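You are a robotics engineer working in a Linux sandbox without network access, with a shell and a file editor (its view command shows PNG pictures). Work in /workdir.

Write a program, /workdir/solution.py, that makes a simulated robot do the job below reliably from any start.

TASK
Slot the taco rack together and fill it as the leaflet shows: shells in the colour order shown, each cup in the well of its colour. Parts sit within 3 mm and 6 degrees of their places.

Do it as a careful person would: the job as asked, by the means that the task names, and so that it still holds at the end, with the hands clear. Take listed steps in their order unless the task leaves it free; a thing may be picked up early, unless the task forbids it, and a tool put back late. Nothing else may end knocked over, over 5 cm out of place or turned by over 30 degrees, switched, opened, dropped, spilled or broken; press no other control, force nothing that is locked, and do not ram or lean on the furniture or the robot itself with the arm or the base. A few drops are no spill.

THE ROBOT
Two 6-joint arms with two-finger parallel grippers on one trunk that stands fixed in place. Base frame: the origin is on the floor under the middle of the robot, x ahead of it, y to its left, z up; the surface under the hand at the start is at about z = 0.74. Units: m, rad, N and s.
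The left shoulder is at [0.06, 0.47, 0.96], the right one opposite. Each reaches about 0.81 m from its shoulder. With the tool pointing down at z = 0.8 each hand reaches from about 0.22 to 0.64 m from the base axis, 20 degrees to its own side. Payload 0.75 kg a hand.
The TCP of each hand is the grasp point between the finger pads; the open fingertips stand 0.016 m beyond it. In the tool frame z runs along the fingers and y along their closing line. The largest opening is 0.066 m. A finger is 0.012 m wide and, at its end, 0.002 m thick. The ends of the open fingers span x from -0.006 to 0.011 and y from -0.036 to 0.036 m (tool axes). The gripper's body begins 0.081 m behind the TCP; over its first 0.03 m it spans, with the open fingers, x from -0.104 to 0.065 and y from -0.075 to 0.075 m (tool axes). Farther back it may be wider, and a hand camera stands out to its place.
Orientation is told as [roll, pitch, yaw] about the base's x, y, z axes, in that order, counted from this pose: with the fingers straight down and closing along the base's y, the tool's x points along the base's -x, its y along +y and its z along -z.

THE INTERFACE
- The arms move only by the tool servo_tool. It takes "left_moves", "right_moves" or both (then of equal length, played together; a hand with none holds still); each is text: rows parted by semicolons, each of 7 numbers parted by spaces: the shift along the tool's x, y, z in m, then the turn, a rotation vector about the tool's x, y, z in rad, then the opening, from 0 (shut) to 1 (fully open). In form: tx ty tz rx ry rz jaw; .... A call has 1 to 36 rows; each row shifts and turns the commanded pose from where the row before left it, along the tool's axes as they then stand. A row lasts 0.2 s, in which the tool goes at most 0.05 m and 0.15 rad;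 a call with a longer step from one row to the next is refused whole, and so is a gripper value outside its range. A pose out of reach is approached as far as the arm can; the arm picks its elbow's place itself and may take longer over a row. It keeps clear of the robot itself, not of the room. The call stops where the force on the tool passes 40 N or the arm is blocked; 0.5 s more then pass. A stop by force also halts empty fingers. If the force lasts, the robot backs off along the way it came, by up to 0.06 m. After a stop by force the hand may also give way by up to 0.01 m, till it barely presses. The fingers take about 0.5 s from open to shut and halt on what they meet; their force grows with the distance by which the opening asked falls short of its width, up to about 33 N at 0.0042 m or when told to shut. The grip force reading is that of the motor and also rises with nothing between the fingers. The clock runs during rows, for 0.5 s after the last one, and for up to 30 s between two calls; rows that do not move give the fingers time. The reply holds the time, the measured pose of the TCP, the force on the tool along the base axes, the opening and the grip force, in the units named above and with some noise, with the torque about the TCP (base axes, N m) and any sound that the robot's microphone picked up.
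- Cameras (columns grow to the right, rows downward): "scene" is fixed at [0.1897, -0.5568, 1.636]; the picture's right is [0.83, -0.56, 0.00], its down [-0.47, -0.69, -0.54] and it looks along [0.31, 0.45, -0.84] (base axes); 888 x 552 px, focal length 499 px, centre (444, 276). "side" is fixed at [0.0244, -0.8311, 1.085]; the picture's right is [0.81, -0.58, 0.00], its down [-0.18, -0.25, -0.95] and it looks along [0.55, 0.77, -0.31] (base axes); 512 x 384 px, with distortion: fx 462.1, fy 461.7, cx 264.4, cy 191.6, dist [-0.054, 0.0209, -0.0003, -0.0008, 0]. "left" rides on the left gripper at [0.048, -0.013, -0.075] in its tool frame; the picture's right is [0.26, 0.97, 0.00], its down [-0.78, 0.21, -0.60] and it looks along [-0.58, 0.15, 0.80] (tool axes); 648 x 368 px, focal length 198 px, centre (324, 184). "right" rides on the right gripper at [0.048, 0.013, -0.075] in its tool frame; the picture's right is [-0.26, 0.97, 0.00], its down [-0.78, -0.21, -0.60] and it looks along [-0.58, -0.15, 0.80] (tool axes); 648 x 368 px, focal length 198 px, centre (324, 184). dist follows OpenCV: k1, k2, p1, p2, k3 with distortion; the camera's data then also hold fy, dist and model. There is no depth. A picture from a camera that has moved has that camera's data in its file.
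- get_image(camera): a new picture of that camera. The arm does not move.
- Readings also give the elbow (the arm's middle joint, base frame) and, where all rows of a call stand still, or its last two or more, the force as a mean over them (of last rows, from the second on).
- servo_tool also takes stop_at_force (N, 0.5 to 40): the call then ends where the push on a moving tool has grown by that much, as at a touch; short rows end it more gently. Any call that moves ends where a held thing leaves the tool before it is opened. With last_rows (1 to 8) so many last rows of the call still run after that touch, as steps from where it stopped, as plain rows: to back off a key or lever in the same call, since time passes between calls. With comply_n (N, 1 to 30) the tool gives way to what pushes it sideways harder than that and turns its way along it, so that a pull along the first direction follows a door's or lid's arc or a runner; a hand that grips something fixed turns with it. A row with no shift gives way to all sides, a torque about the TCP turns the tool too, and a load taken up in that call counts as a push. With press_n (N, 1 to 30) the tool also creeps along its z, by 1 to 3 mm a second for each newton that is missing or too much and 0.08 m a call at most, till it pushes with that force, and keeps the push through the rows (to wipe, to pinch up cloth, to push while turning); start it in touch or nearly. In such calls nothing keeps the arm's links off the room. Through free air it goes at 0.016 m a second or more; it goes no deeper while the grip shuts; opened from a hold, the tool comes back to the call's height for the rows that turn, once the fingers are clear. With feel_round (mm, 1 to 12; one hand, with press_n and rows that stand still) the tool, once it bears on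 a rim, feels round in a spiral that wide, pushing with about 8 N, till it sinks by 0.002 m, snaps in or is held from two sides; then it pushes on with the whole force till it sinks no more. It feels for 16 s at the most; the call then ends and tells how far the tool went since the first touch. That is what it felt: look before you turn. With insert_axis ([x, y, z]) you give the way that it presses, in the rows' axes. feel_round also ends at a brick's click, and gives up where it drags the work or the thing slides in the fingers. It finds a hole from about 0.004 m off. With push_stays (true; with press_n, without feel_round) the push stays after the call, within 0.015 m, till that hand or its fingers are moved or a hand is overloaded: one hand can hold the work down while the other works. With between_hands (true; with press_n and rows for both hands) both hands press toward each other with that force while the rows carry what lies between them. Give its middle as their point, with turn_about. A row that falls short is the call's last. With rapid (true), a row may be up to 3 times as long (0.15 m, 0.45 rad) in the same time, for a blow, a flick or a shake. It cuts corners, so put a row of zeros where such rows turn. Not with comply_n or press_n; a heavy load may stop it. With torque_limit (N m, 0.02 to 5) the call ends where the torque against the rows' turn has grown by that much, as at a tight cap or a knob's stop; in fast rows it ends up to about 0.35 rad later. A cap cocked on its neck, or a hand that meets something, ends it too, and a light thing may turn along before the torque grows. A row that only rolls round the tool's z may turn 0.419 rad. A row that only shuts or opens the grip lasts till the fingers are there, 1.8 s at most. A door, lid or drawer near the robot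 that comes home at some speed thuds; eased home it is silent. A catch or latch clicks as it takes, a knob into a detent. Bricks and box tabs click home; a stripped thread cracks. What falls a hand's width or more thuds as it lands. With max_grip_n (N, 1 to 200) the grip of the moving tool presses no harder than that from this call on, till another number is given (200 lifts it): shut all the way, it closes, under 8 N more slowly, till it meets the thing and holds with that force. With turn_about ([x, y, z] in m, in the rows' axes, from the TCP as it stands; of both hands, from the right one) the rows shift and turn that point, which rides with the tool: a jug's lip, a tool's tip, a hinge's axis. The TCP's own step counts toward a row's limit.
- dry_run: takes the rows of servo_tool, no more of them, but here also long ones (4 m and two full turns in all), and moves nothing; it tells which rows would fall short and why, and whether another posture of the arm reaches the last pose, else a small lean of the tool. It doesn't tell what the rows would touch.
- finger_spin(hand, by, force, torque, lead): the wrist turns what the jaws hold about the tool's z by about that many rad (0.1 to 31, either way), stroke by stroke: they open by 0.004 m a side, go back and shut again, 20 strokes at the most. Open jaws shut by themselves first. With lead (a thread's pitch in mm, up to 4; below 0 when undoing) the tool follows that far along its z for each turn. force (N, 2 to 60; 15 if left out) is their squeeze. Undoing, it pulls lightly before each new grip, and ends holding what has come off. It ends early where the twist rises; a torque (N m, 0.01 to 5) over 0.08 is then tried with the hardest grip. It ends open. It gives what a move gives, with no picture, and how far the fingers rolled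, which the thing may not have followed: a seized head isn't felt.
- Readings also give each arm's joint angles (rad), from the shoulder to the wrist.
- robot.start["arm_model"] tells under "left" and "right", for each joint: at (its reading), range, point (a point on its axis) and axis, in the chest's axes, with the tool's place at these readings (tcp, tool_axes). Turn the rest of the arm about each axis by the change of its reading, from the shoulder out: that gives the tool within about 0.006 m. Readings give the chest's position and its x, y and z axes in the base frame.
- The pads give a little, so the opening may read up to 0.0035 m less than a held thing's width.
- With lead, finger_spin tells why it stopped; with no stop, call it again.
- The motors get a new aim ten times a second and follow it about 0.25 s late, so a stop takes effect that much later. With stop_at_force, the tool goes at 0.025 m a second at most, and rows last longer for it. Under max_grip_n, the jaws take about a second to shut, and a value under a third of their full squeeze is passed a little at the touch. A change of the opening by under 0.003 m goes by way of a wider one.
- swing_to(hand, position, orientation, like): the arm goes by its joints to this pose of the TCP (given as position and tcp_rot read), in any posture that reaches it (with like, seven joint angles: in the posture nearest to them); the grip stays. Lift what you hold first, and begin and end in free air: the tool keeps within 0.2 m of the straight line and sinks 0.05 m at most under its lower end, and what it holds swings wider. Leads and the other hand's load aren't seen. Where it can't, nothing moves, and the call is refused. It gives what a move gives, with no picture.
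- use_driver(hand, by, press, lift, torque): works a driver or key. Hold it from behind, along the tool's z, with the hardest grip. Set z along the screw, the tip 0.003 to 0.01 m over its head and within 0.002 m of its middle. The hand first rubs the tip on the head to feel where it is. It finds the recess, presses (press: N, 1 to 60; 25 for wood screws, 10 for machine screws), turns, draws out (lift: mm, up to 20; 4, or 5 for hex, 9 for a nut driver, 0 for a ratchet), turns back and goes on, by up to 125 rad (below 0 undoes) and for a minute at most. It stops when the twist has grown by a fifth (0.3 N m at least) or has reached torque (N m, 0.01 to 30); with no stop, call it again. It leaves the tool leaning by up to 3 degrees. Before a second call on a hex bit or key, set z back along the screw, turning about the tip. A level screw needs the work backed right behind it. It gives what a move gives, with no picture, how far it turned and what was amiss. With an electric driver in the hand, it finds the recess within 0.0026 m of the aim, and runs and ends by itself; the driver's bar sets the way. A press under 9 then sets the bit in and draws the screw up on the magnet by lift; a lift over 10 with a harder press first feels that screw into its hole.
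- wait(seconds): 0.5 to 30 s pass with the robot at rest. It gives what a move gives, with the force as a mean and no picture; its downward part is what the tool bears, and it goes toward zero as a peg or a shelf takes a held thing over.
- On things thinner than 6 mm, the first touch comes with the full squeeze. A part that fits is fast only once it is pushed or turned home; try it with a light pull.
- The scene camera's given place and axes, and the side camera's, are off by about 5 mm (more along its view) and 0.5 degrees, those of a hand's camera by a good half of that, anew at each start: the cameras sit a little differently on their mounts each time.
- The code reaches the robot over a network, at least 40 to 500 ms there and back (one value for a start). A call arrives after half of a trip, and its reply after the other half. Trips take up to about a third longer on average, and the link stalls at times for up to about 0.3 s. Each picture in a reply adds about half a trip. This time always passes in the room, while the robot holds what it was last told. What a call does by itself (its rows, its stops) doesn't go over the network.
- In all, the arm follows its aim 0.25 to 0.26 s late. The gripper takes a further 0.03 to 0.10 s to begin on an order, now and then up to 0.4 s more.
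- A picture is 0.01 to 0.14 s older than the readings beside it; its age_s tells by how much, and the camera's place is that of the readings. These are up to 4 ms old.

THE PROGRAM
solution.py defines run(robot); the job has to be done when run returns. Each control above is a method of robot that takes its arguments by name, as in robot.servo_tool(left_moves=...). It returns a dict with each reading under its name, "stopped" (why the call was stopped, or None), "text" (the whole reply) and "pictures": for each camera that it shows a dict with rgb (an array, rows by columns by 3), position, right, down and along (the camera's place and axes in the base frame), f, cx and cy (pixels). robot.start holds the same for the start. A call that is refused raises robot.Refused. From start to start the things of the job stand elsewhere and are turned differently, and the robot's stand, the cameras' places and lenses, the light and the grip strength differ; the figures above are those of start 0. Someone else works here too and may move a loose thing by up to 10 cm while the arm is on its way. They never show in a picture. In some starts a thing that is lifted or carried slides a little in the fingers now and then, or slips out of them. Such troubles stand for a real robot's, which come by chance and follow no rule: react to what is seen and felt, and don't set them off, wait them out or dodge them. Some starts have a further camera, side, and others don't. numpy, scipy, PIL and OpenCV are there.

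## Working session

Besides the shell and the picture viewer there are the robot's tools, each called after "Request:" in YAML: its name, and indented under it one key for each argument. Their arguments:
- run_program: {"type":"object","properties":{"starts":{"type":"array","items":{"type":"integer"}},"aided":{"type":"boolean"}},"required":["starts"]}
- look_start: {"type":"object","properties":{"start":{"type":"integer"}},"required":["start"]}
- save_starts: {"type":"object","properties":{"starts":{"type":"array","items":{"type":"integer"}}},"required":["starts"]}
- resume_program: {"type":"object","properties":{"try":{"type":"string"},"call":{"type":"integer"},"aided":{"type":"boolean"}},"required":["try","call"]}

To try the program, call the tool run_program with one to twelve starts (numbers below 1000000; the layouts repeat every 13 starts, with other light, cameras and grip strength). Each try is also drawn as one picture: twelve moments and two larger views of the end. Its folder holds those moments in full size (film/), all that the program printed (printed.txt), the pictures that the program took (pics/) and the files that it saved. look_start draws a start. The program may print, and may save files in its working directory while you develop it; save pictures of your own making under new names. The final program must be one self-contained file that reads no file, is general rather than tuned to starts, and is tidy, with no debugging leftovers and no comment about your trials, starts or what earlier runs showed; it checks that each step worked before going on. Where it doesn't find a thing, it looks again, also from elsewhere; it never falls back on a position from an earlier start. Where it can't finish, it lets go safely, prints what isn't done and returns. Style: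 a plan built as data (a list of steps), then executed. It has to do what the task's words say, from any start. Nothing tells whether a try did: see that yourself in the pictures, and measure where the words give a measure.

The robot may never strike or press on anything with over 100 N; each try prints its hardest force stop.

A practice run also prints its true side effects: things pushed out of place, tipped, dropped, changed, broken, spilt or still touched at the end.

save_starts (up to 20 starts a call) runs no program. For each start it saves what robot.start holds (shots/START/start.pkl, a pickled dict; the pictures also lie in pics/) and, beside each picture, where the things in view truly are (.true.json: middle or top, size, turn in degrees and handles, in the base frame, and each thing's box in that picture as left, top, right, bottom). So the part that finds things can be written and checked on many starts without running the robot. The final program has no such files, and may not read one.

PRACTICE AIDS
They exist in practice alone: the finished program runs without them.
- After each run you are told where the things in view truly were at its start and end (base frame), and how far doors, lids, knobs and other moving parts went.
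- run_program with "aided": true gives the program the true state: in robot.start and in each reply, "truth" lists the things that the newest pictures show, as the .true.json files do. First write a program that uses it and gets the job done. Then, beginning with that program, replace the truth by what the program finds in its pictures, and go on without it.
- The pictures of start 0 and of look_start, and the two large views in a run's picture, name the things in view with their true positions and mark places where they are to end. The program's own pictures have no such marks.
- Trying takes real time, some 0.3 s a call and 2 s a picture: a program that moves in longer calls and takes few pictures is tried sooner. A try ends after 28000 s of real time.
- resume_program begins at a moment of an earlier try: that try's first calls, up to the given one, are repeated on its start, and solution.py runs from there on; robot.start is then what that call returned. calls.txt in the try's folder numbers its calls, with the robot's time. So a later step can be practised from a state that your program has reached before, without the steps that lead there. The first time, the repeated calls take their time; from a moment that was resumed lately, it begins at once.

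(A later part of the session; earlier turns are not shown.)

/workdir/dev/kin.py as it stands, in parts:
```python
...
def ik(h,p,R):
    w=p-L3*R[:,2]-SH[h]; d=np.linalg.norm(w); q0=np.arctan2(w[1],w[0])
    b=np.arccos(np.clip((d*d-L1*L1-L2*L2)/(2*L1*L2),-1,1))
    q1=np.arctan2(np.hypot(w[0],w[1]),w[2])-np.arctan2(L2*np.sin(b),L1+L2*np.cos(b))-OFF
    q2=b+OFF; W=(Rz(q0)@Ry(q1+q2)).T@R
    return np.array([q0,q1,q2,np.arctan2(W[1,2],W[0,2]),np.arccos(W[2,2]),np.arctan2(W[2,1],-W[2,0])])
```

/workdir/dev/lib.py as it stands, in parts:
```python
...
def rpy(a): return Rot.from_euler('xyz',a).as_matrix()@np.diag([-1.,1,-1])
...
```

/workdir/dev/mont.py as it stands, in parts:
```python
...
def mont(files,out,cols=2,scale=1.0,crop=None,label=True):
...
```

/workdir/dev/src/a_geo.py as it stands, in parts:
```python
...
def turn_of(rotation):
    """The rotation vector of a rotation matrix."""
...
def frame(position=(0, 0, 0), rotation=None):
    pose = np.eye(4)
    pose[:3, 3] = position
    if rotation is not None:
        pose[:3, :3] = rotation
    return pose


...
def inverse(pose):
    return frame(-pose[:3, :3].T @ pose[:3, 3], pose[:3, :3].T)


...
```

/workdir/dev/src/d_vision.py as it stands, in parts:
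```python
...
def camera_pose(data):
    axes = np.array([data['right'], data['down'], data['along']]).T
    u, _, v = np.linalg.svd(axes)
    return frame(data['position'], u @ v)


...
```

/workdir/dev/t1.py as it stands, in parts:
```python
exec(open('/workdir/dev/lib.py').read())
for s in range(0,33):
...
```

View /workdir/start0/pics/000_scene.png

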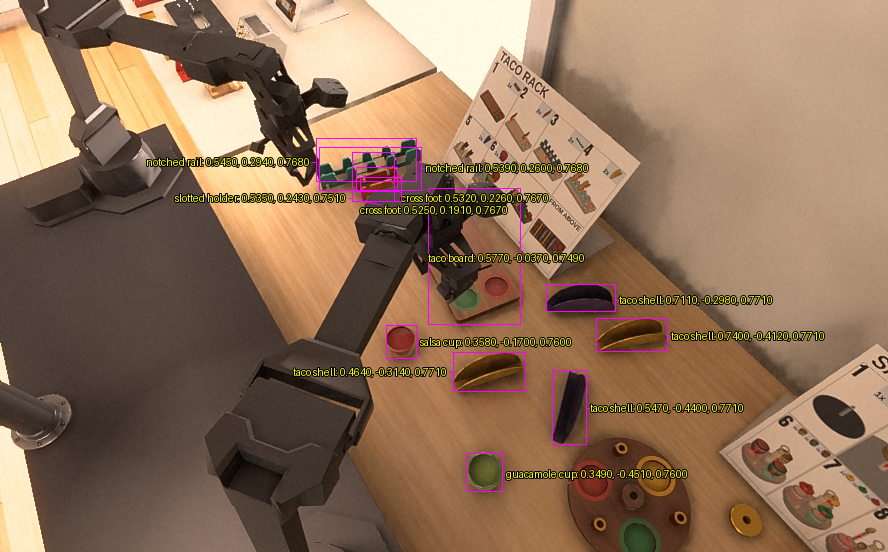

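```bash
cd /workdir && cat solution.py; ls runs/003_start7 runs/003_start7/pics; cat shots/0/pics/000_scene.true.json | head -c 3500; cat dev/mont.py
```

```text
import numpy as np, cv2, pickle, time
from scipy.spatial.transform import Rotation as Rot
R0=np.diag([-1.,1,-1])
def rpy(a): return Rot.from_euler('xyz',a).as_matrix()@R0
def rv(R): return Rot.from_matrix(R).as_rotvec()
def ex(v): return Rot.from_rotvec(v).as_matrix()
def down(yaw): return rpy([0,0,yaw])
LOG=[]
class X:
    def __init__(s,robot):
        s.r=robot; s.last=robot.start; s.cmd={h:s.pose(h) for h in('left','right')}; s.jaw={'left':1.,'right':1.}
    def pose(s,h): return np.array(s.last[h+'_position']),rpy(s.last[h+'_tcp_rot'])
    def rows(s,h,p,R,jaw=None,step=0.03,rstep=0.12):
        p0,R0_=s.cmd[h]; w=rv(R0_.T@R)
        n=int(max(1,np.ceil(np.linalg.norm(p-p0)/step),np.ceil(np.linalg.norm(w)/rstep)))
        if jaw is not None: s.jaw[h]=jaw
        out=[]
        for i in range(n):
            Ri=R0_@ex(w*i/n)
            out.append(list(Ri.T@(p-p0)/n)+list(w/n)+[s.jaw[h]])
        s.cmd[h]=(np.array(p),R)
        return out
    def send(s,h,rows,tag='',**k):
        t=time.time()
        r=s.r.servo_tool(**{h+'_moves':';'.join(' '.join('%.6f'%x for x in row) for row in rows)},**k)
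        s.last=r; p,R=s.pose(h)
        print(tag,h,'t %.1f'%r['clock'],'p',np.round(p,4),'err mm',np.round((p-s.cmd[h][0])*1e3,1),'deg',np.round(np.degrees(rv(R@s.cmd[h][1].T)),2),'F',r[h+'_force'],'w',r[h+'_width'],r[h+'_finger_force'],r['stopped'],list(r.get('pictures',{})),'%.1fs'%(time.time()-t))
        LOG.append(dict(tag=tag,h=h,cmd=s.cmd[h],r={k:v for k,v in r.items() if k!='pictures'}))
        return r
    def go(s,h,p,R,jaw=None,tag='',step=0.03,still=0,**k):
        rows=s.rows(h,np.array(p,float),R,jaw,step)
        rows+=[[0]*6+[s.jaw[h]]]*still
        return s.send(h,rows,tag,**k)
    def pic(s,c,tag=''):
        r=s.r.get_image(camera=c); LOG.append(dict(tag=tag,cam=c,r=r)); return r
    def save(s): pickle.dump(LOG,open('log.pkl','wb'))
def things(r,name): return [t for t in r['truth'] if t['name']==name] if isinstance(r['truth'],list) else r['truth']
import numpy as np
from scipy.spatial.transform import Rotation as Rot
L1,L2,L3,OFF=0.30585,0.300,0.1997,0.1962
SH={'left':np.array([0.06,0.47,0.96]),'right':np.array([0.06,-0.47,0.96])}
def Rz(a): c,s=np.cos(a),np.sin(a); return np.array([[c,-s,0],[s,c,0],[0,0,1]])
def Ry(a): c,s=np.cos(a),np.sin(a); return np.array([[c,0,s],[0,1,0],[-s,0,c]])
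def fk(h,q):
    A=Rz(q[0]); F=A@Ry(q[1]+q[2]); R=F@Rz(q[3])@Ry(q[4])@Rz(q[5])
    return SH[h]+L1*(A@Ry(q[1]+OFF))[:,2]+L2*F[:,2]+L3*R[:,2],R
def ik(h,p,R):
    w=p-L3*R[:,2]-SH[h]; d=np.linalg.norm(w); q0=np.arctan2(w[1],w[0])
    b=np.arccos(np.clip((d*d-L1*L1-L2*L2)/(2*L1*L2),-1,1))
    q1=np.arctan2(np.hypot(w[0],w[1]),w[2])-np.arctan2(L2*np.sin(b),L1+L2*np.cos(b))-OFF
    q2=b+OFF; W=(Rz(q0)@Ry(q1+q2)).T@R
    return np.array([q0,q1,q2,np.arctan2(W[1,2],W[0,2]),np.arccos(W[2,2]),np.arctan2(W[2,1],-W[2,0])])
def aim(h,p,yaw,extra=0.0,roll=0.0):
    for t in np.radians(np.arange(0,60,2)):
        r=p[:2]-SH[h][:2]; r=r/np.linalg.norm(r); ax=np.array([-r[1],r[0],0])
        R=ex(-ax*t)@down(yaw)@ex([roll,extra,0])
        if np.linalg.norm(p-L3*R[:,2]-SH[h])<0.58: return R
def gol(x,h,p,R,**k):
    rows=x.rows(h,np.array(p,float),R,k.pop('jaw',None),0.04,0.14)
    for i in range(0,len(rows),36): r=x.send(h,rows[i:i+36],**k)
    return r
def run(robot):
    x=X(robot); rng=np.random.default_rng(1)
    LOG.append(dict(tag='start',r=robot.start))
    b=things(robot.start,'taco board')[0]; c=np.array(b['centre']); a=np.radians(b['yaw']); u=np.array([np.cos(a),np.sin(a),0])
    for h,s in(('left',1),('right',-1)):
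        gol(x,h,[0.25,0.42*s,1.02],down(0),tag='park')
    x.pic('scene','clear')
    for h,s in(('left',1),('right',-1)):
        gol(x,h,[0.25,0.35*s,0.9],down(-s*0.5),tag='jaw')
        for j in (0.75,0.5,0.3,0.1,0.0,1.0):
            x.go(h,*x.cmd[h],jaw=j,tag='jaw',still=3); x.pic(h,'jaw')
        for k in range(12):
            p=c+u*rng.uniform(-0.15,0.15)+[rng.uniform(-0.14,-0.02),s*rng.uniform(0.03,0.12),0]; p[2]=rng.uniform(0.85,0.93)
            d=c-p; yaw=np.arctan2(d[1],d[0])+rng.uniform(-0.7,0.7); yaw=np.clip(yaw,-1.9,1.9)
            R=aim(h,p,yaw,rng.uniform(-0.2,0.2),rng.uniform(-0.25,0.25))
            if R is None: continue
            gol(x,h,p,R,tag='view'); x.pic(h,'view')
        gol(x,h,[0.25,0.42*s,1.02],down(0),tag='park')
    print(robot.dry_run(left_moves='0 0 0 0 0 0 1')['text'])
    x.save()
runs/003_start7:
calls.txt
film
film.png
log.pkl
pics
printed.txt
solution.py

runs/003_start7/pics:
000_left.json
000_left.png
000_right.json
000_right.png
000_scene.json
000_scene.png
000_side.json
000_side.png
005_left.json
005_left.png
007_left.json
007_left.png
066_left.json
066_left.png
068_left.json
068_left.png
071_left.json
071_left.png
073_left.json
073_left.png
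076_left.json
076_left.png
078_left.json
078_left.png
082_right.json
082_right.png
085_right.json
085_right.png
087_right.json
087_right.png
088_scene.json
088_scene.png
089_side.json
089_side.png
{"time_s": 0.0, "things": [{"name": "taco board", "centre": [0.577, -0.037, 0.749], "size": [0.34, 0.146, 0.018], "yaw": -100.0, "tilt": 0, "foot_top_z": [0.74, 0.758], "box": [428, 188, 520, 324]}, {"name": "cross foot", "centre": [0.532, 0.226, 0.767], "size": [0.005, 0.1, 0.042], "yaw": -101.0, "tilt": 0, "foot_top_z": [0.746, 0.788], "box": [356, 167, 397, 191]}, {"name": "notched rail", "centre": [0.545, 0.294, 0.768], "size": [0.254, 0.005, 0.044], "yaw": -11.0, "tilt": 0, "foot_top_z": [0.746, 0.79], "box": [316, 138, 416, 181]}, {"name": "cross foot", "centre": [0.525, 0.191, 0.767], "size": [0.005, 0.1, 0.042], "yaw": -101.0, "tilt": 0, "foot_top_z": [0.746, 0.788], "box": [360, 177, 401, 201]}, {"name": "notched rail", "centre": [0.539, 0.26, 0.768], "size": [0.254, 0.005, 0.044], "yaw": -11.0, "tilt": 0, "foot_top_z": [0.746, 0.79], "box": [319, 147, 421, 190]}, {"name": "taco shell", "centre": [0.74, -0.412, 0.771], "size": [0.036, 0.136, 0.061], "yaw": 66.0, "tilt": 0, "foot_top_z": [0.74, 0.801], "box": [596, 318, 667, 351]}, {"name": "taco shell", "centre": [0.711, -0.298, 0.771], "size": [0.036, 0.136, 0.061], "yaw": -123.0, "tilt": 0, "foot_top_z": [0.74, 0.801], "box": [546, 284, 615, 311]}, {"name": "taco shell", "centre": [0.464, -0.314, 0.771], "size": [0.036, 0.136, 0.061], "yaw": 74.0, "tilt": 0, "foot_top_z": [0.74, 0.801], "box": [453, 352, 525, 391]}, {"name": "taco shell", "centre": [0.547, -0.44, 0.771], "size": [0.036, 0.136, 0.061], "yaw": 125.0, "tilt": 0, "foot_top_z": [0.74, 0.801], "box": [552, 370, 586, 444]}, {"name": "guacamole cup", "centre":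 [0.349, -0.451, 0.76], "size": [0.056, 0.056, 0.04], "yaw": -95.0, "tilt": 0, "foot_top_z": [0.74, 0.78], "box": [467, 453, 502, 491]}, {"name": "salsa cup", "centre": [0.358, -0.17, 0.76], "size": [0.056, 0.056, 0.04], "yaw": -60.0, "tilt": 0, "foot_top_z": [0.74, 0.78], "box": [386, 325, 416, 358]}, {"name": "slotted holder", "centre": [0.535, 0.243, 0.751], "size": [0.137, 0.08, 0.022], "yaw": -101.0, "tilt": 0, "foot_top_z": [0.74, 0.762], "box": [352, 152, 394, 201]}]}import sys,cv2,numpy as np
def mont(files,out,cols=2,scale=1.0,crop=None,label=True):
    ims=[]
    for f in files:
        im=cv2.imread(f) if isinstance(f,str) else f
        if crop: im=im[crop[1]:crop[3],crop[0]:crop[2]]
        im=cv2.resize(im,None,fx=scale,fy=scale,interpolation=cv2.INTER_CUBIC if scale>1 else cv2.INTER_AREA)
        if label and isinstance(f,str): cv2.putText(im,f[-30:],(3,14),0,0.45,(0,255,255),1)
        ims.append(im)
    h=max(i.shape[0] for i in ims);w=max(i.shape[1] for i in ims)
    rows=(len(ims)+cols-1)//cols
    M=np.zeros((rows*h,cols*w,3),np.uint8)
    for k,i in enumerate(ims):
        M[k//cols*h:k//cols*h+i.shape[0],k%cols*w:k%cols*w+i.shape[1]]=i
    cv2.imwrite(out,M)
if __name__=='__main__':
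    mont(sys.argv[4:],sys.argv[1],int(sys.argv[2]),float(sys.argv[3]))
```

```bash
cd /workdir && python3 dev/mont.py dev/v/a.png 2 1.3 runs/003_start7/pics/0{05,07,66,68,71,73}_left.png; python3 dev/mont.py dev/v/b.png 2 1.3 runs/003_start7/pics/0{76,78}_left.png runs/003_start7/pics/08{2,5,7}_right.png
```

```text
(no output)
```

View /workdir/dev/v/a.png

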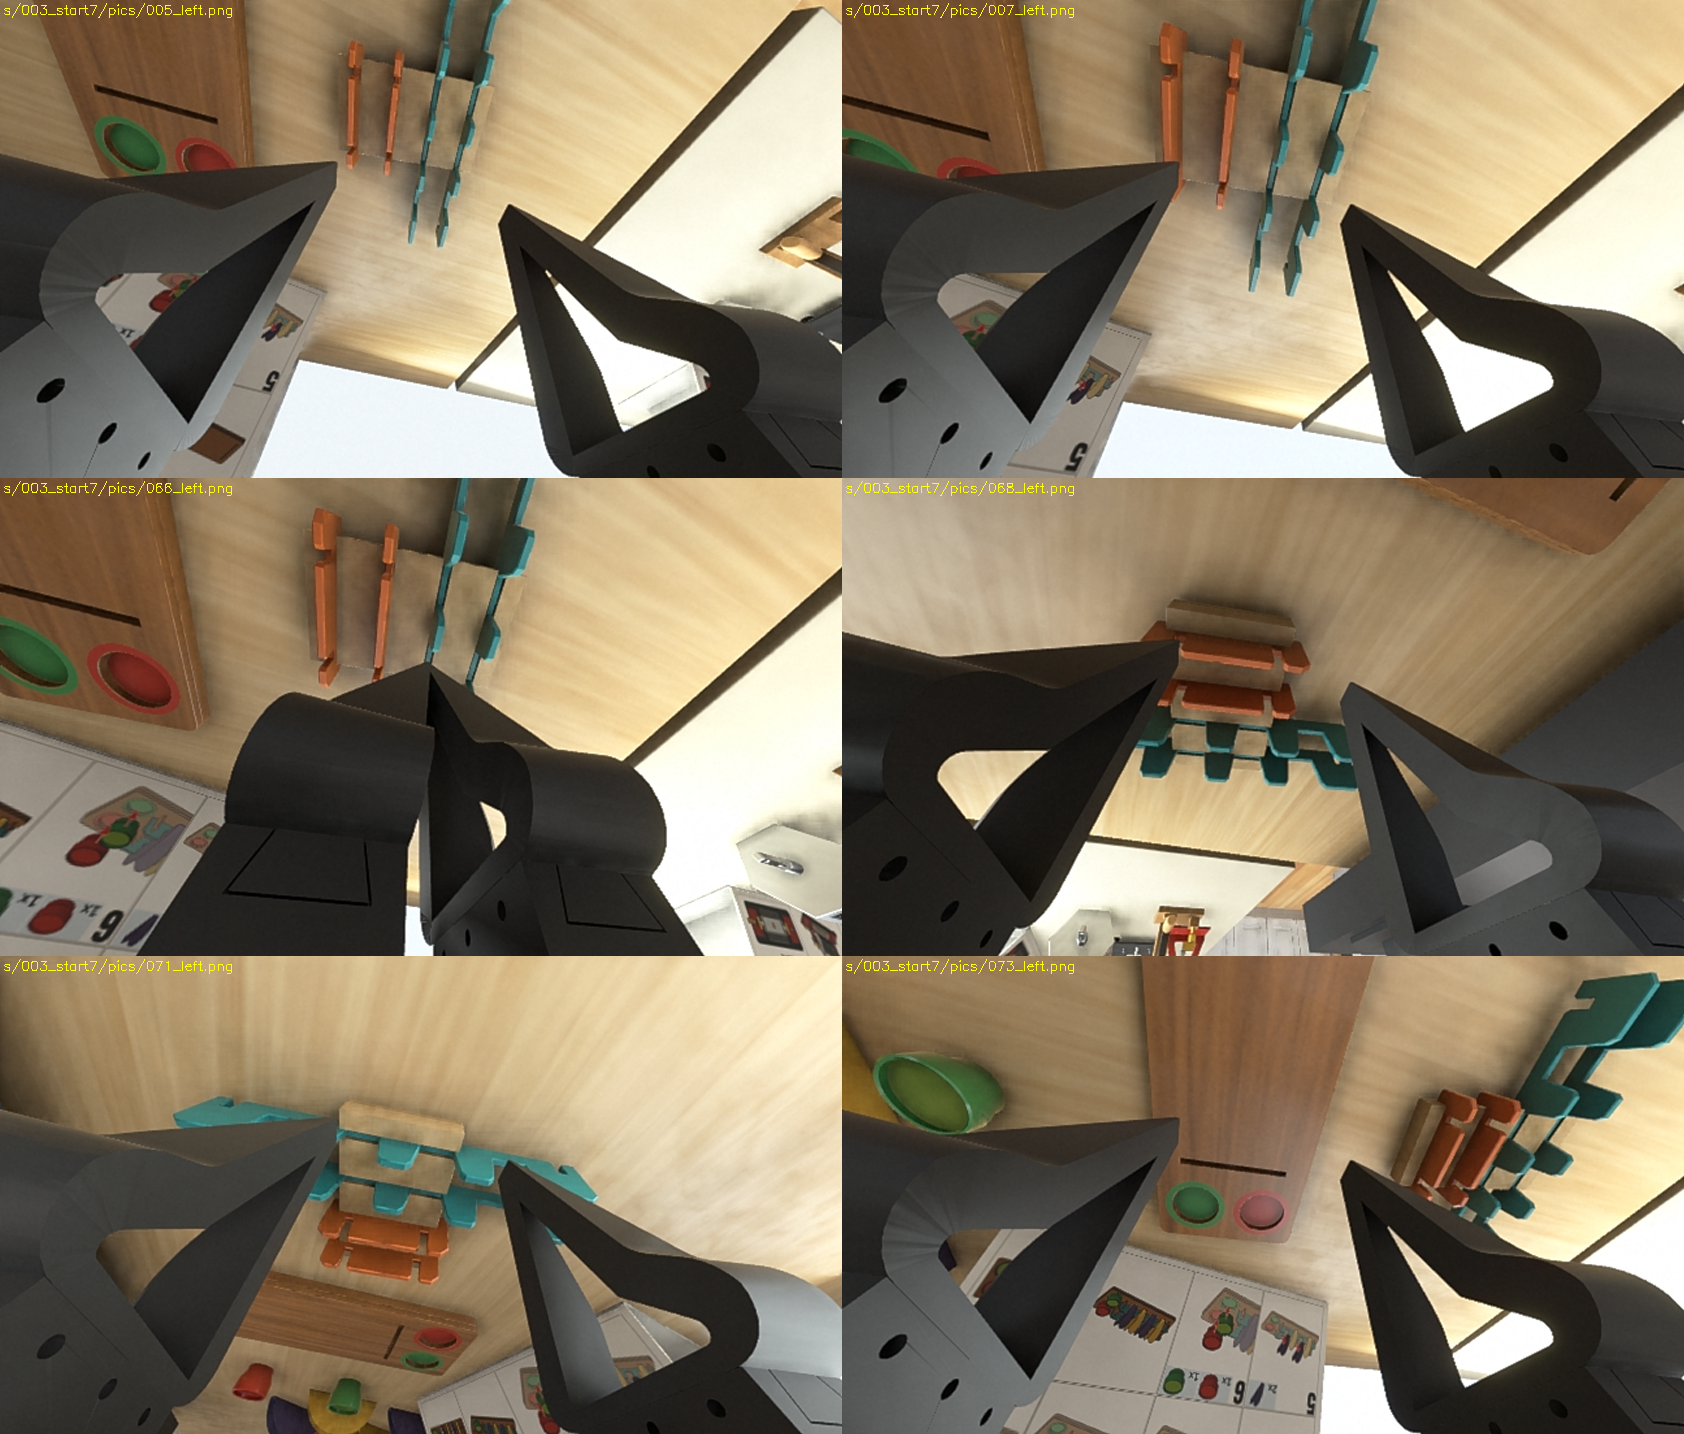

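View /workdir/dev/v/b.png

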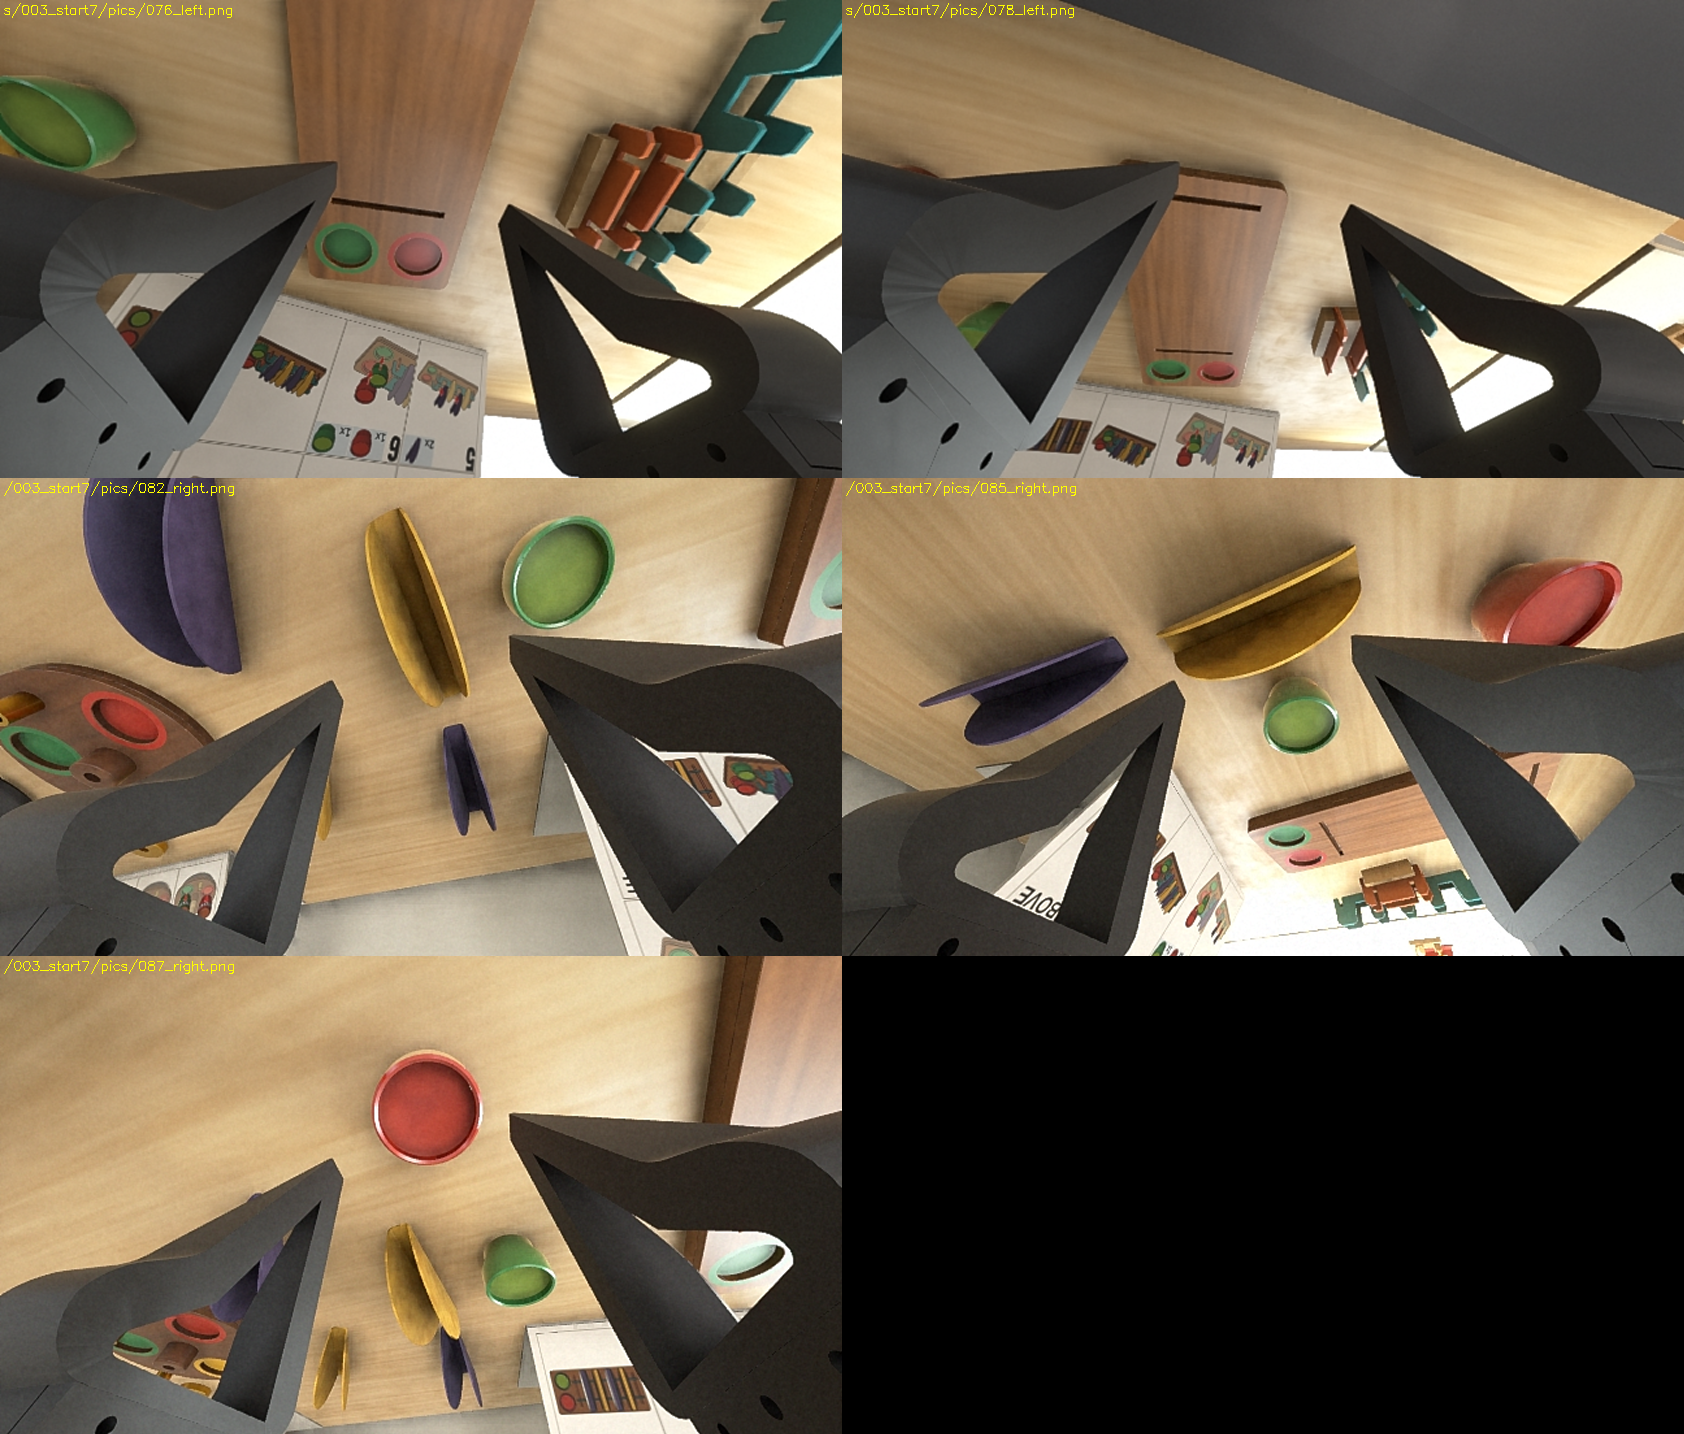

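```bash
cd /workdir && cat > dev/t2.py <<'E'
exec(open('/workdir/dev/lib.py').read())
L=pickle.load(open('runs/005_start7/log.pkl','rb'))
ims=[]
for i,e in enumerate(L):
    if e.get('cam')=='left' and e['tag']=='jaw':
        P=e['r']['pictures']['left']; print(L[i-1]['r']['left_width'])
        ims.append(((P['rgb'][...,::-1]/255.)**0.5*255).astype(np.uint8))
def grid(im,k):
    im=cv2.resize(im,None,fx=k,fy=k,interpolation=cv2.INTER_CUBIC)
    for x in range(0,648,50):
        cv2.line(im,(int(x*k),0),(int(x*k),8),(0,0,255)); cv2.putText(im,str(x),(int(x*k),20),0,0.45,(0,0,255),1)
    for y in range(0,368,50):
        cv2.line(im,(0,int(y*k)),(8,int(y*k)),(0,0,255)); cv2.putText(im,str(y),(10,int(y*k)+4),0,0.45,(0,0,255),1)
    return im
mont([grid(ims[5],2.4),grid(ims[2],2.4)],'dev/v/a.png',1,1)
E
python3 dev/t2.py
```

```text
0.05
0.0329
0.02
0.0059
0.0
0.0659
```

View /workdir/dev/v/a.png

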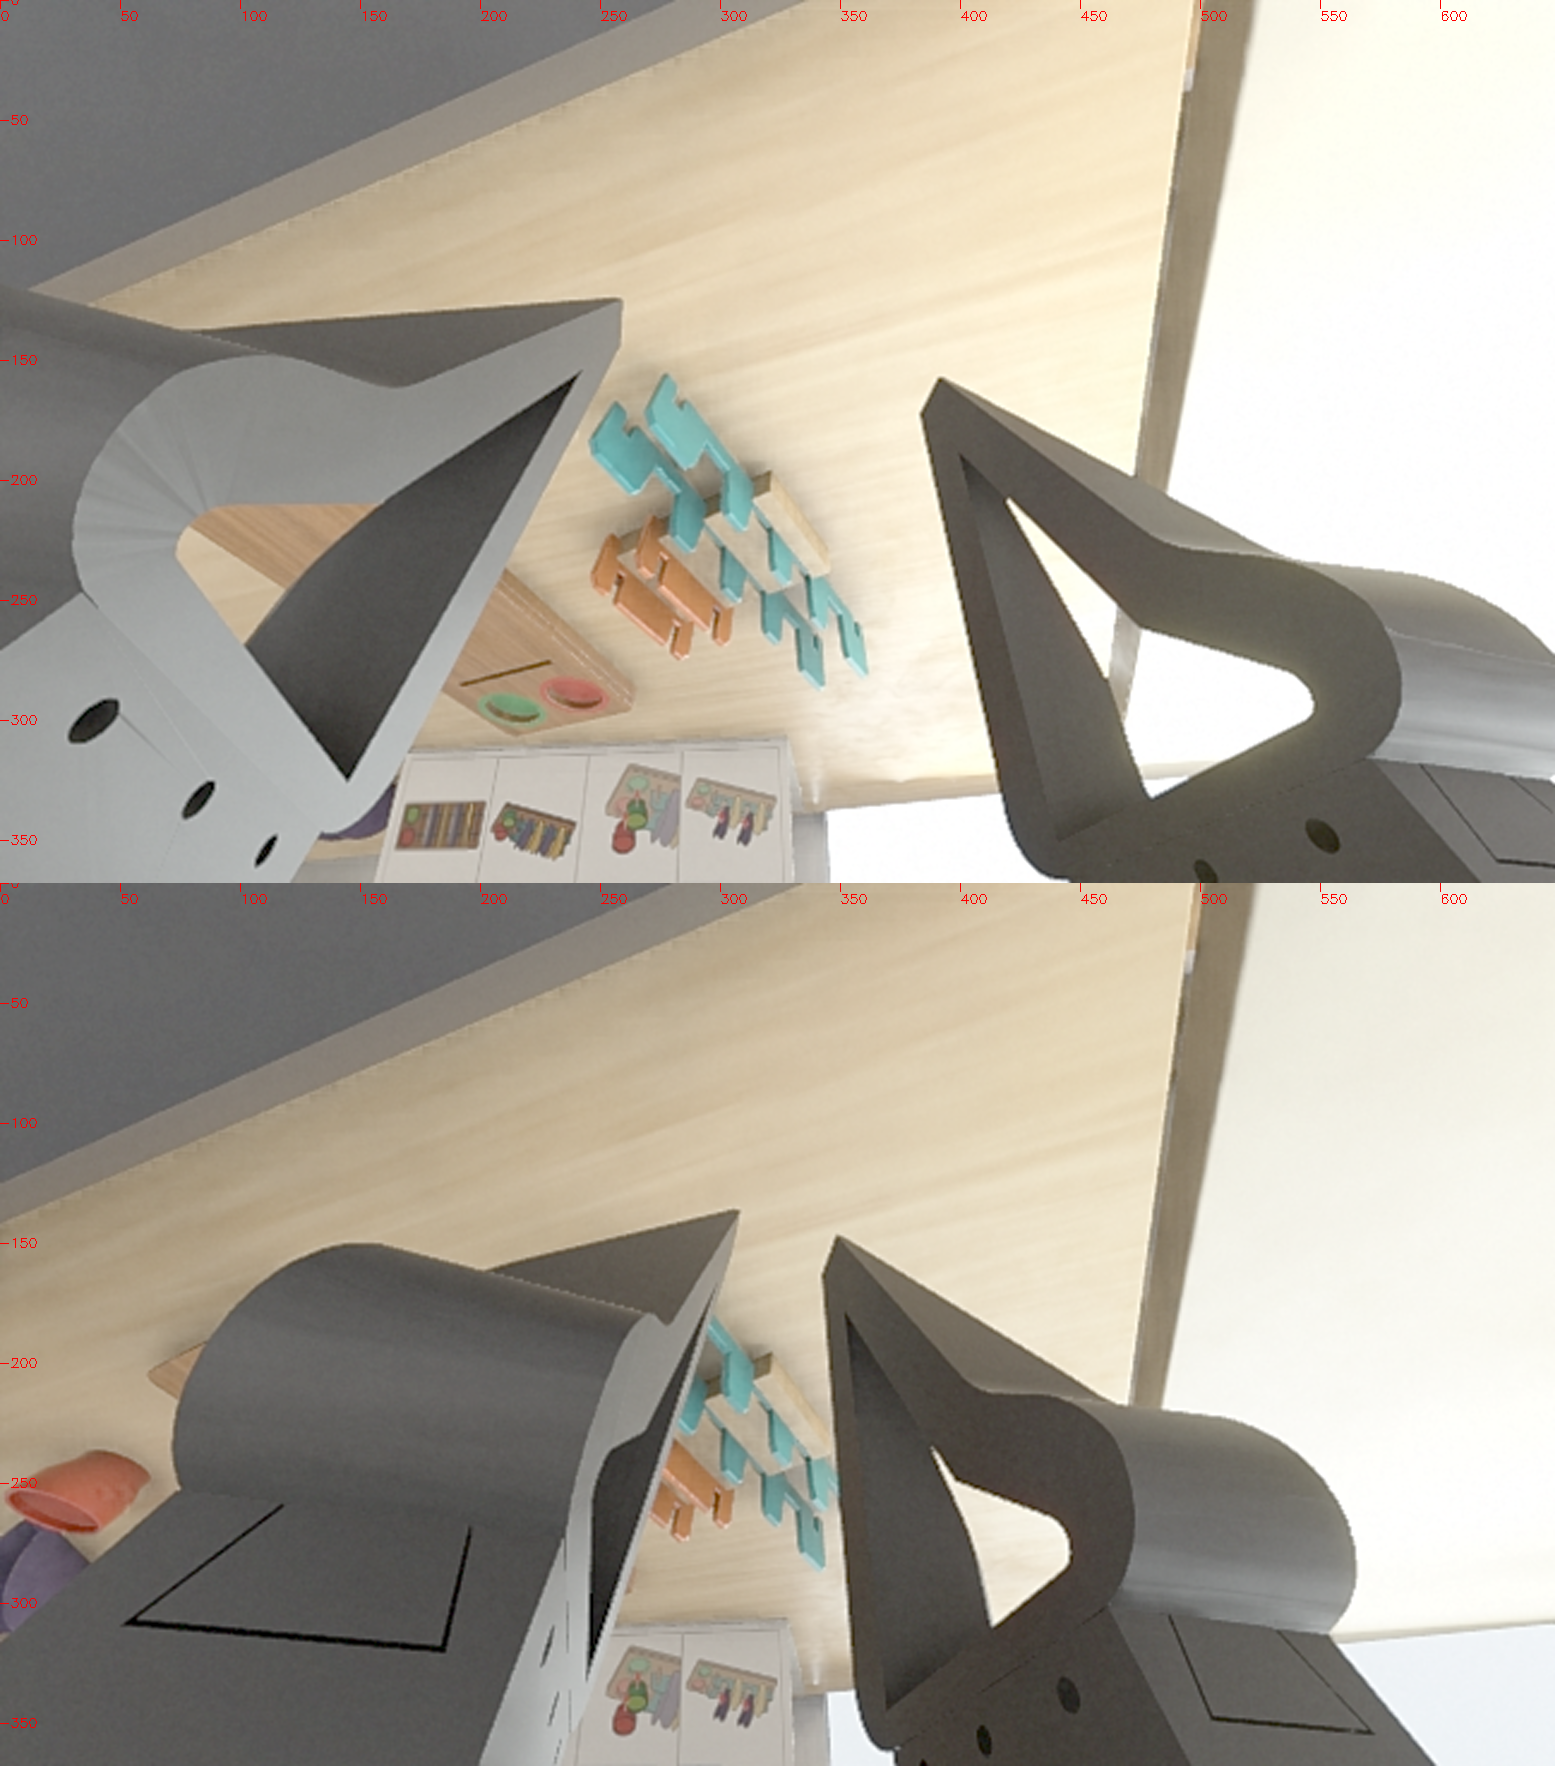

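```bash
cd /workdir && cat > dev/t3.py <<'E'
exec(open('/workdir/dev/lib.py').read())
import kin
np.set_printoptions(precision=3)
Q=[]
for s in (7,20):
  L=pickle.load(open(f'runs/005_start{s}/log.pkl','rb'))
  st=L[0]['r']
  for h in('left','right'):
    Ms=[];qs=[];qr=[];qc=[]
    for i,e in enumerate(L):
        if e.get('cam')==h:
            r=L[i-1]['r']; T=frame(r[h+'_position'],rpy(r[h+'_tcp_rot']))
            M=inverse(T)@camera_pose(e['r']['pictures'][h]); Ms.append(np.r_[M[:3,3]*1e3,turn_of(M[:3,:3])*1e3])
            q=kin.ik(h,T[:3,3],T[:3,:3]); qs.append(q); qr.append(r[h+'_joint angles'])
    Ms=np.array(Ms); print(s,h,Ms.mean(0),Ms.std(0))
    qs=np.array(qs);qr=np.array(qr)
    if s==7: print(np.c_[qs,qr][5:12])
    for j in range(7):
        if j==2: continue
        print(j,[ '%.2f'%abs(np.exp(2j*np.pi*qr[5:,j]/(g*1e-3)).mean()) for g in(1.534,0.767,3.068,1.745)],end=' ')
    print()
print(L[5]['r']['text']); print({k:v for k,v in L[6]['r']['pictures'].get('scene',L[6]['r']['pictures'].get('left')).items() if k!='rgb'} if 'pictures' in L[6]['r'] else L[6]['r'].keys())
print(st['arm_model']['left'])
E
python3 dev/t3.py; grep -n "step" runs/003_start7/printed.txt | cut -c1-150 | head -70
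```

```text
7 left [  48.671  -12.561  -74.516 -543.242 -418.006 1264.883] [1.081 0.627 0.359 1.169 2.206 2.391]
[[-0.557 -0.293  2.44  -0.013  0.985 -0.053  0.559 -0.291  0.     2.44   0.012  0.984  0.052]
 [-0.805  0.742  0.882 -0.157  1.575  0.548  0.806  0.745  0.     0.878  0.155  1.58  -0.546]
 [-0.981  0.483  1.42  -0.071  1.111 -0.721  0.981  0.483  0.     1.419  0.072  1.112  0.721]
 [-1.04   0.437  1.594 -0.094  0.993 -0.34   1.038  0.438  0.     1.592  0.096  0.995  0.337]
 [-1.031  0.31   1.628  0.071  1.294 -0.715  1.031  0.309  0.     1.628 -0.072  1.295  0.716]
 [-0.961  0.507  1.522 -0.119  1.177 -0.6    0.962  0.508  0.     1.52   0.119  1.178  0.599]
 [-0.782  0.761  0.98  -0.032  1.582  1.115  0.782  0.763  0.     0.977  0.031  1.585 -1.115]]
0 ['0.27', '0.25', '0.17', '0.38'] 1 ['0.12', '0.23', '0.24', '0.64'] 3 ['0.21', '0.30', '0.20', '0.60'] 4 ['0.20', '0.22', '0.22', '0.46'] 5 ['0.16', '0.22', '0.18', '0.55'] 6 ['0.31', '0.22', '0.09', '0.24'] 
7 right [  48.385   11.998  -74.357 -448.819 -581.398 1759.352] [0.456 0.311 0.217 2.045 1.182 1.724]
[[ 0.567 -0.295  2.437  0.005  0.991  0.067  0.565 -0.295  0.     2.435  0.005  0.993  0.065]
 [ 0.891  0.599  1.353 -0.091  1.107 -0.121  0.892  0.6    0.     1.351 -0.093  1.108 -0.12 ]
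 [ 1.254  0.554  1.449 -0.193  1.159  1.223  1.255  0.553  0.     1.45  -0.192  1.157  1.222]
 [ 1.018  0.54   1.409 -0.177  1.219 -0.236  1.018  0.541  0.     1.407 -0.178  1.22  -0.237]
 [ 1.036  0.409  1.483  0.033  1.039  0.972  1.037  0.408  0.     1.484  0.033  1.038  0.97 ]
 [ 1.036  0.496  1.525 -0.1    1.121  0.566  1.035  0.496  0.     1.525 -0.098  1.121  0.565]
 [ 0.901  0.477  1.446  0.056  1.216  0.159  0.901  0.478  0.     1.443  0.056  1.218  0.159]]
0 ['0.26', '0.12', '0.11', '0.71'] 1 ['0.24', '0.11', '0.04', '0.40'] 3 ['0.32', '0.32', '0.19', '0.37'] 4 ['0.18', '0.28', '0.23', '0.68'] 5 ['0.35', '0.23', '0.14', '0.46'] 6 ['0.27', '0.07', '0.37', '0.30'] 
20 left [  48.007  -12.964  -74.42  -543.9   -418.04  1264.899] [0.454 0.348 0.116 1.266 1.638 1.288]
0 ['0.27', '0.23', '0.44', '0.67'] 1 ['0.33', '0.13', '0.22', '0.62'] 3 ['0.15', '0.37', '0.15', '0.58'] 4 ['0.15', '0.06', '0.21', '0.68'] 5 ['0.09', '0.35', '0.32', '0.60'] 6 ['0.17', '0.31', '0.37', '0.43'] 
20 right [  47.434   12.836  -74.418 -448.664 -582.36  1758.866] [0.253 0.48  0.122 0.777 1.095 1.374]
0 ['0.18', '0.11', '0.36', '0.70'] 1 ['0.34', '0.35', '0.35', '0.69'] 3 ['0.19', '0.07', '0.17', '0.46'] 4 ['0.22', '0.50', '0.21', '0.67'] 5 ['0.46', '0.13', '0.18', '0.73'] 6 ['0.17', '0.19', '0.27', '0.51'] 
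clock: 7.4
left_position: [0.2513, 0.3487, 0.9017]
left_tcp_rot: [-0.011, -0.012, -0.495]
left_force: [0.7, -0.8, 1.4]
left_mean force: [0.66, -0.04, 1.45]
left_ft_torque: [0.08, 0.09, -0.01]
left_width: 0.0499
left_finger_force: 0.1
left_joint angles: [0.557, -0.286, 0.0, 2.433, 0.012, 0.983, 0.054]
left_elbow: [0.037, 0.4849, 1.2651]
right_position: [0.2535, -0.4182, 1.018]
right_tcp_rot: [0.009, -0.003, -0.004]
right_force: [1.2, 0.1, -0.2]
right_mean force: [2.38, 0.78, 0.62]
right_ft_torque: [-0.02, -0.09, 0.02]
right_width: 0.0659
right_finger_force: 0.1
right_joint angles: [0.255, -0.527, 0.0, 2.203, 0.007, 1.461, 0.257]
right_elbow: [-0.036, -0.4947, 1.2491]
left joints allow a turn about the tool's z of: [2.967, -2.967]
chest position: [-0.0, 0.0001, 0.96]
chest axes: [[1.0, 0.0, 0.0], [0.0, 1.0, 0.0], [0.0, 0.0, 1.0]]
{'position': array([0.202, 0.361, 0.976]), 'right': array([ 0.234,  0.972, -0.013]), 'down': array([ 0.776, -0.179,  0.605]), 'along': array([ 0.585, -0.152, -0.796]), 'f': 198.4, 'cx': 324.0, 'cy': 184.0, 'age_s': 0.046}
{'at': [1.06221, 0.31486, 0.0, 1.18421, -0.00052, 1.65806, 1.05802], 'range': [[-3.05433, 3.05433], [-1.81514, 1.22173], [0.0, 0.0], [0.03491, 3.10669], [-3.05433, 3.05433], [-1.8326, 2.19911], [-3.05433, 3.05433]], 'point': [[0.06, 0.47, -0.048], [0.06, 0.47, 0.0], [0.06, 0.47, 0.0], [0.1328, 0.3394, 0.2668], [0.23, 0.1652, 0.2811], [0.2785, 0.078, 0.2883], [0.2778, 0.0795, 0.1836]], 'axis': [[0.0, 0.0, -1.0], [0.8734, 0.487, 0.0], [0.0, 0.0, 0.0], [0.8734, 0.487, 0.0], [-0.4857, 0.8712, -0.0716], [0.8734, 0.487, 0.0006], [0.0071, -0.0139, 0.9999]], 'slides': [False, False, False, False, False, False, False], 'tcp': [0.2772, 0.0808, 0.0886], 'tool_axes': [[-1.0, 0.0032, 0.0063], [0.0033, 0.9999, 0.0139], [-0.0063, 0.0139, -0.9999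]]}
```

```bash
cd /workdir && sed -n '/^def run/,$p' runs/003_start7/solution.py | head -40; cat > dev/t3.py <<'E'
exec(open('/workdir/dev/lib.py').read())
import kin
np.set_printoptions(precision=1)
L=pickle.load(open(f'runs/003_start7/log.pkl','rb'))
qq=[]
for e in L:
    if 'cmd' in e and e['h']=='left':
        r=e['r'];h='left'
        T=frame(r[h+'_position'],rpy(r[h+'_tcp_rot'])); q=kin.ik(h,T[:3,3],T[:3,:3]); qc=kin.ik(h,*e['cmd']); qq.append(q)
        if len(qq)<62: print(e['tag'][:8],'%.1f'%r['clock'],'cmd',(qc-kin.ik(h,*L[5]['cmd']))*1e3,'q',(q-kin.ik(h,*L[5]['cmd']))*1e3,'p',(T[:3,3]-L[5]['cmd'][0])*1e3) if 'cmd' in L[5] else print('x')
qq=np.array(qq)
for j in range(6): print(j,[ '%.2f'%abs(np.exp(2j*np.pi*qq[:,j]/(g*1e-3)).mean()) for g in(1.534,1.745)])
E
python3 dev/t3.py
```

```text
def run(robot):
    x=X(robot)
    print(robot.start['truth'])
    r=x.go('left',[0.43,0.25,0.95],down(0.2),tag='a')
    print(r['text']); print(r.keys())
    x.go('left',*x.cmd['left'],tag='still')
    x.go('left',*x.cmd['left'],tag='still',still=5)
    r=x.pic('left','holder'); print(r['text'],r.keys(),r.get('truth'))
    x.go('left',[0.43,0.25,0.87],down(0.2),tag='b'); x.pic('left','holder')
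    for d in [0.001]*6+[-0.001]*10:
        p,R=x.cmd['left']; x.go('left',p+[d,0,0],R,tag='dx')
    for d in [0.001]*6+[-0.001]*10:
        p,R=x.cmd['left']; x.go('left',p+[0,d,0],R,tag='dy')
    for d in [0.001]*6+[-0.001]*10:
        p,R=x.cmd['left']; x.go('left',p+[0,0,d],R,tag='dz')
    x.go('left',[0.43,0.25,0.87],down(0.2),jaw=0,tag='shut',still=4); x.pic('left','shut')
    x.go('left',[0.43,0.17,0.85],down(1.77),jaw=1,tag='c'); x.pic('left','holder side')
    x.go('left',[0.43,0.33,0.85],down(-1.37),tag='c'); x.pic('left','holder side')
    x.go('left',[0.43,0.02,0.9],down(0.1),tag='d'); x.pic('left','board')
    x.go('left',[0.56,0.02,0.84],down(0.1),tag='d'); x.pic('left','board')
    x.go('left',[0.33,0.02,0.84],down(0.1),tag='d'); x.pic('left','board')
    x.go('left',[0.33,0.4,1.0],down(0.),tag='away')
    x.go('right',[0.5,-0.28,0.87],down(0.),tag='e'); x.pic('right','shell')
    x.go('right',[0.5,-0.28,0.85],down(1.57),tag='e'); x.pic('right','shell')
    x.go('right',[0.34,-0.226,0.84],down(0.),tag='e'); x.pic('right','cup')
    x.pic('scene'); x.pic('side')
    x.save()
x
x
x
x
x
x
x
x
x
x
x
x
x
x
x
x
x
x
x
x
x
x
x
x
x
x
x
x
x
x
x
x
x
x
x
x
x
x
x
x
x
x
x
x
x
x
x
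x
x
x
x
x
x
x
x
x
x
x
x
0 ['0.24', '0.11']
1 ['0.18', '0.13']
2 ['0.10', '0.16']
3 ['0.15', '0.17']
4 ['0.15', '0.16']
5 ['0.18', '0.14']
```

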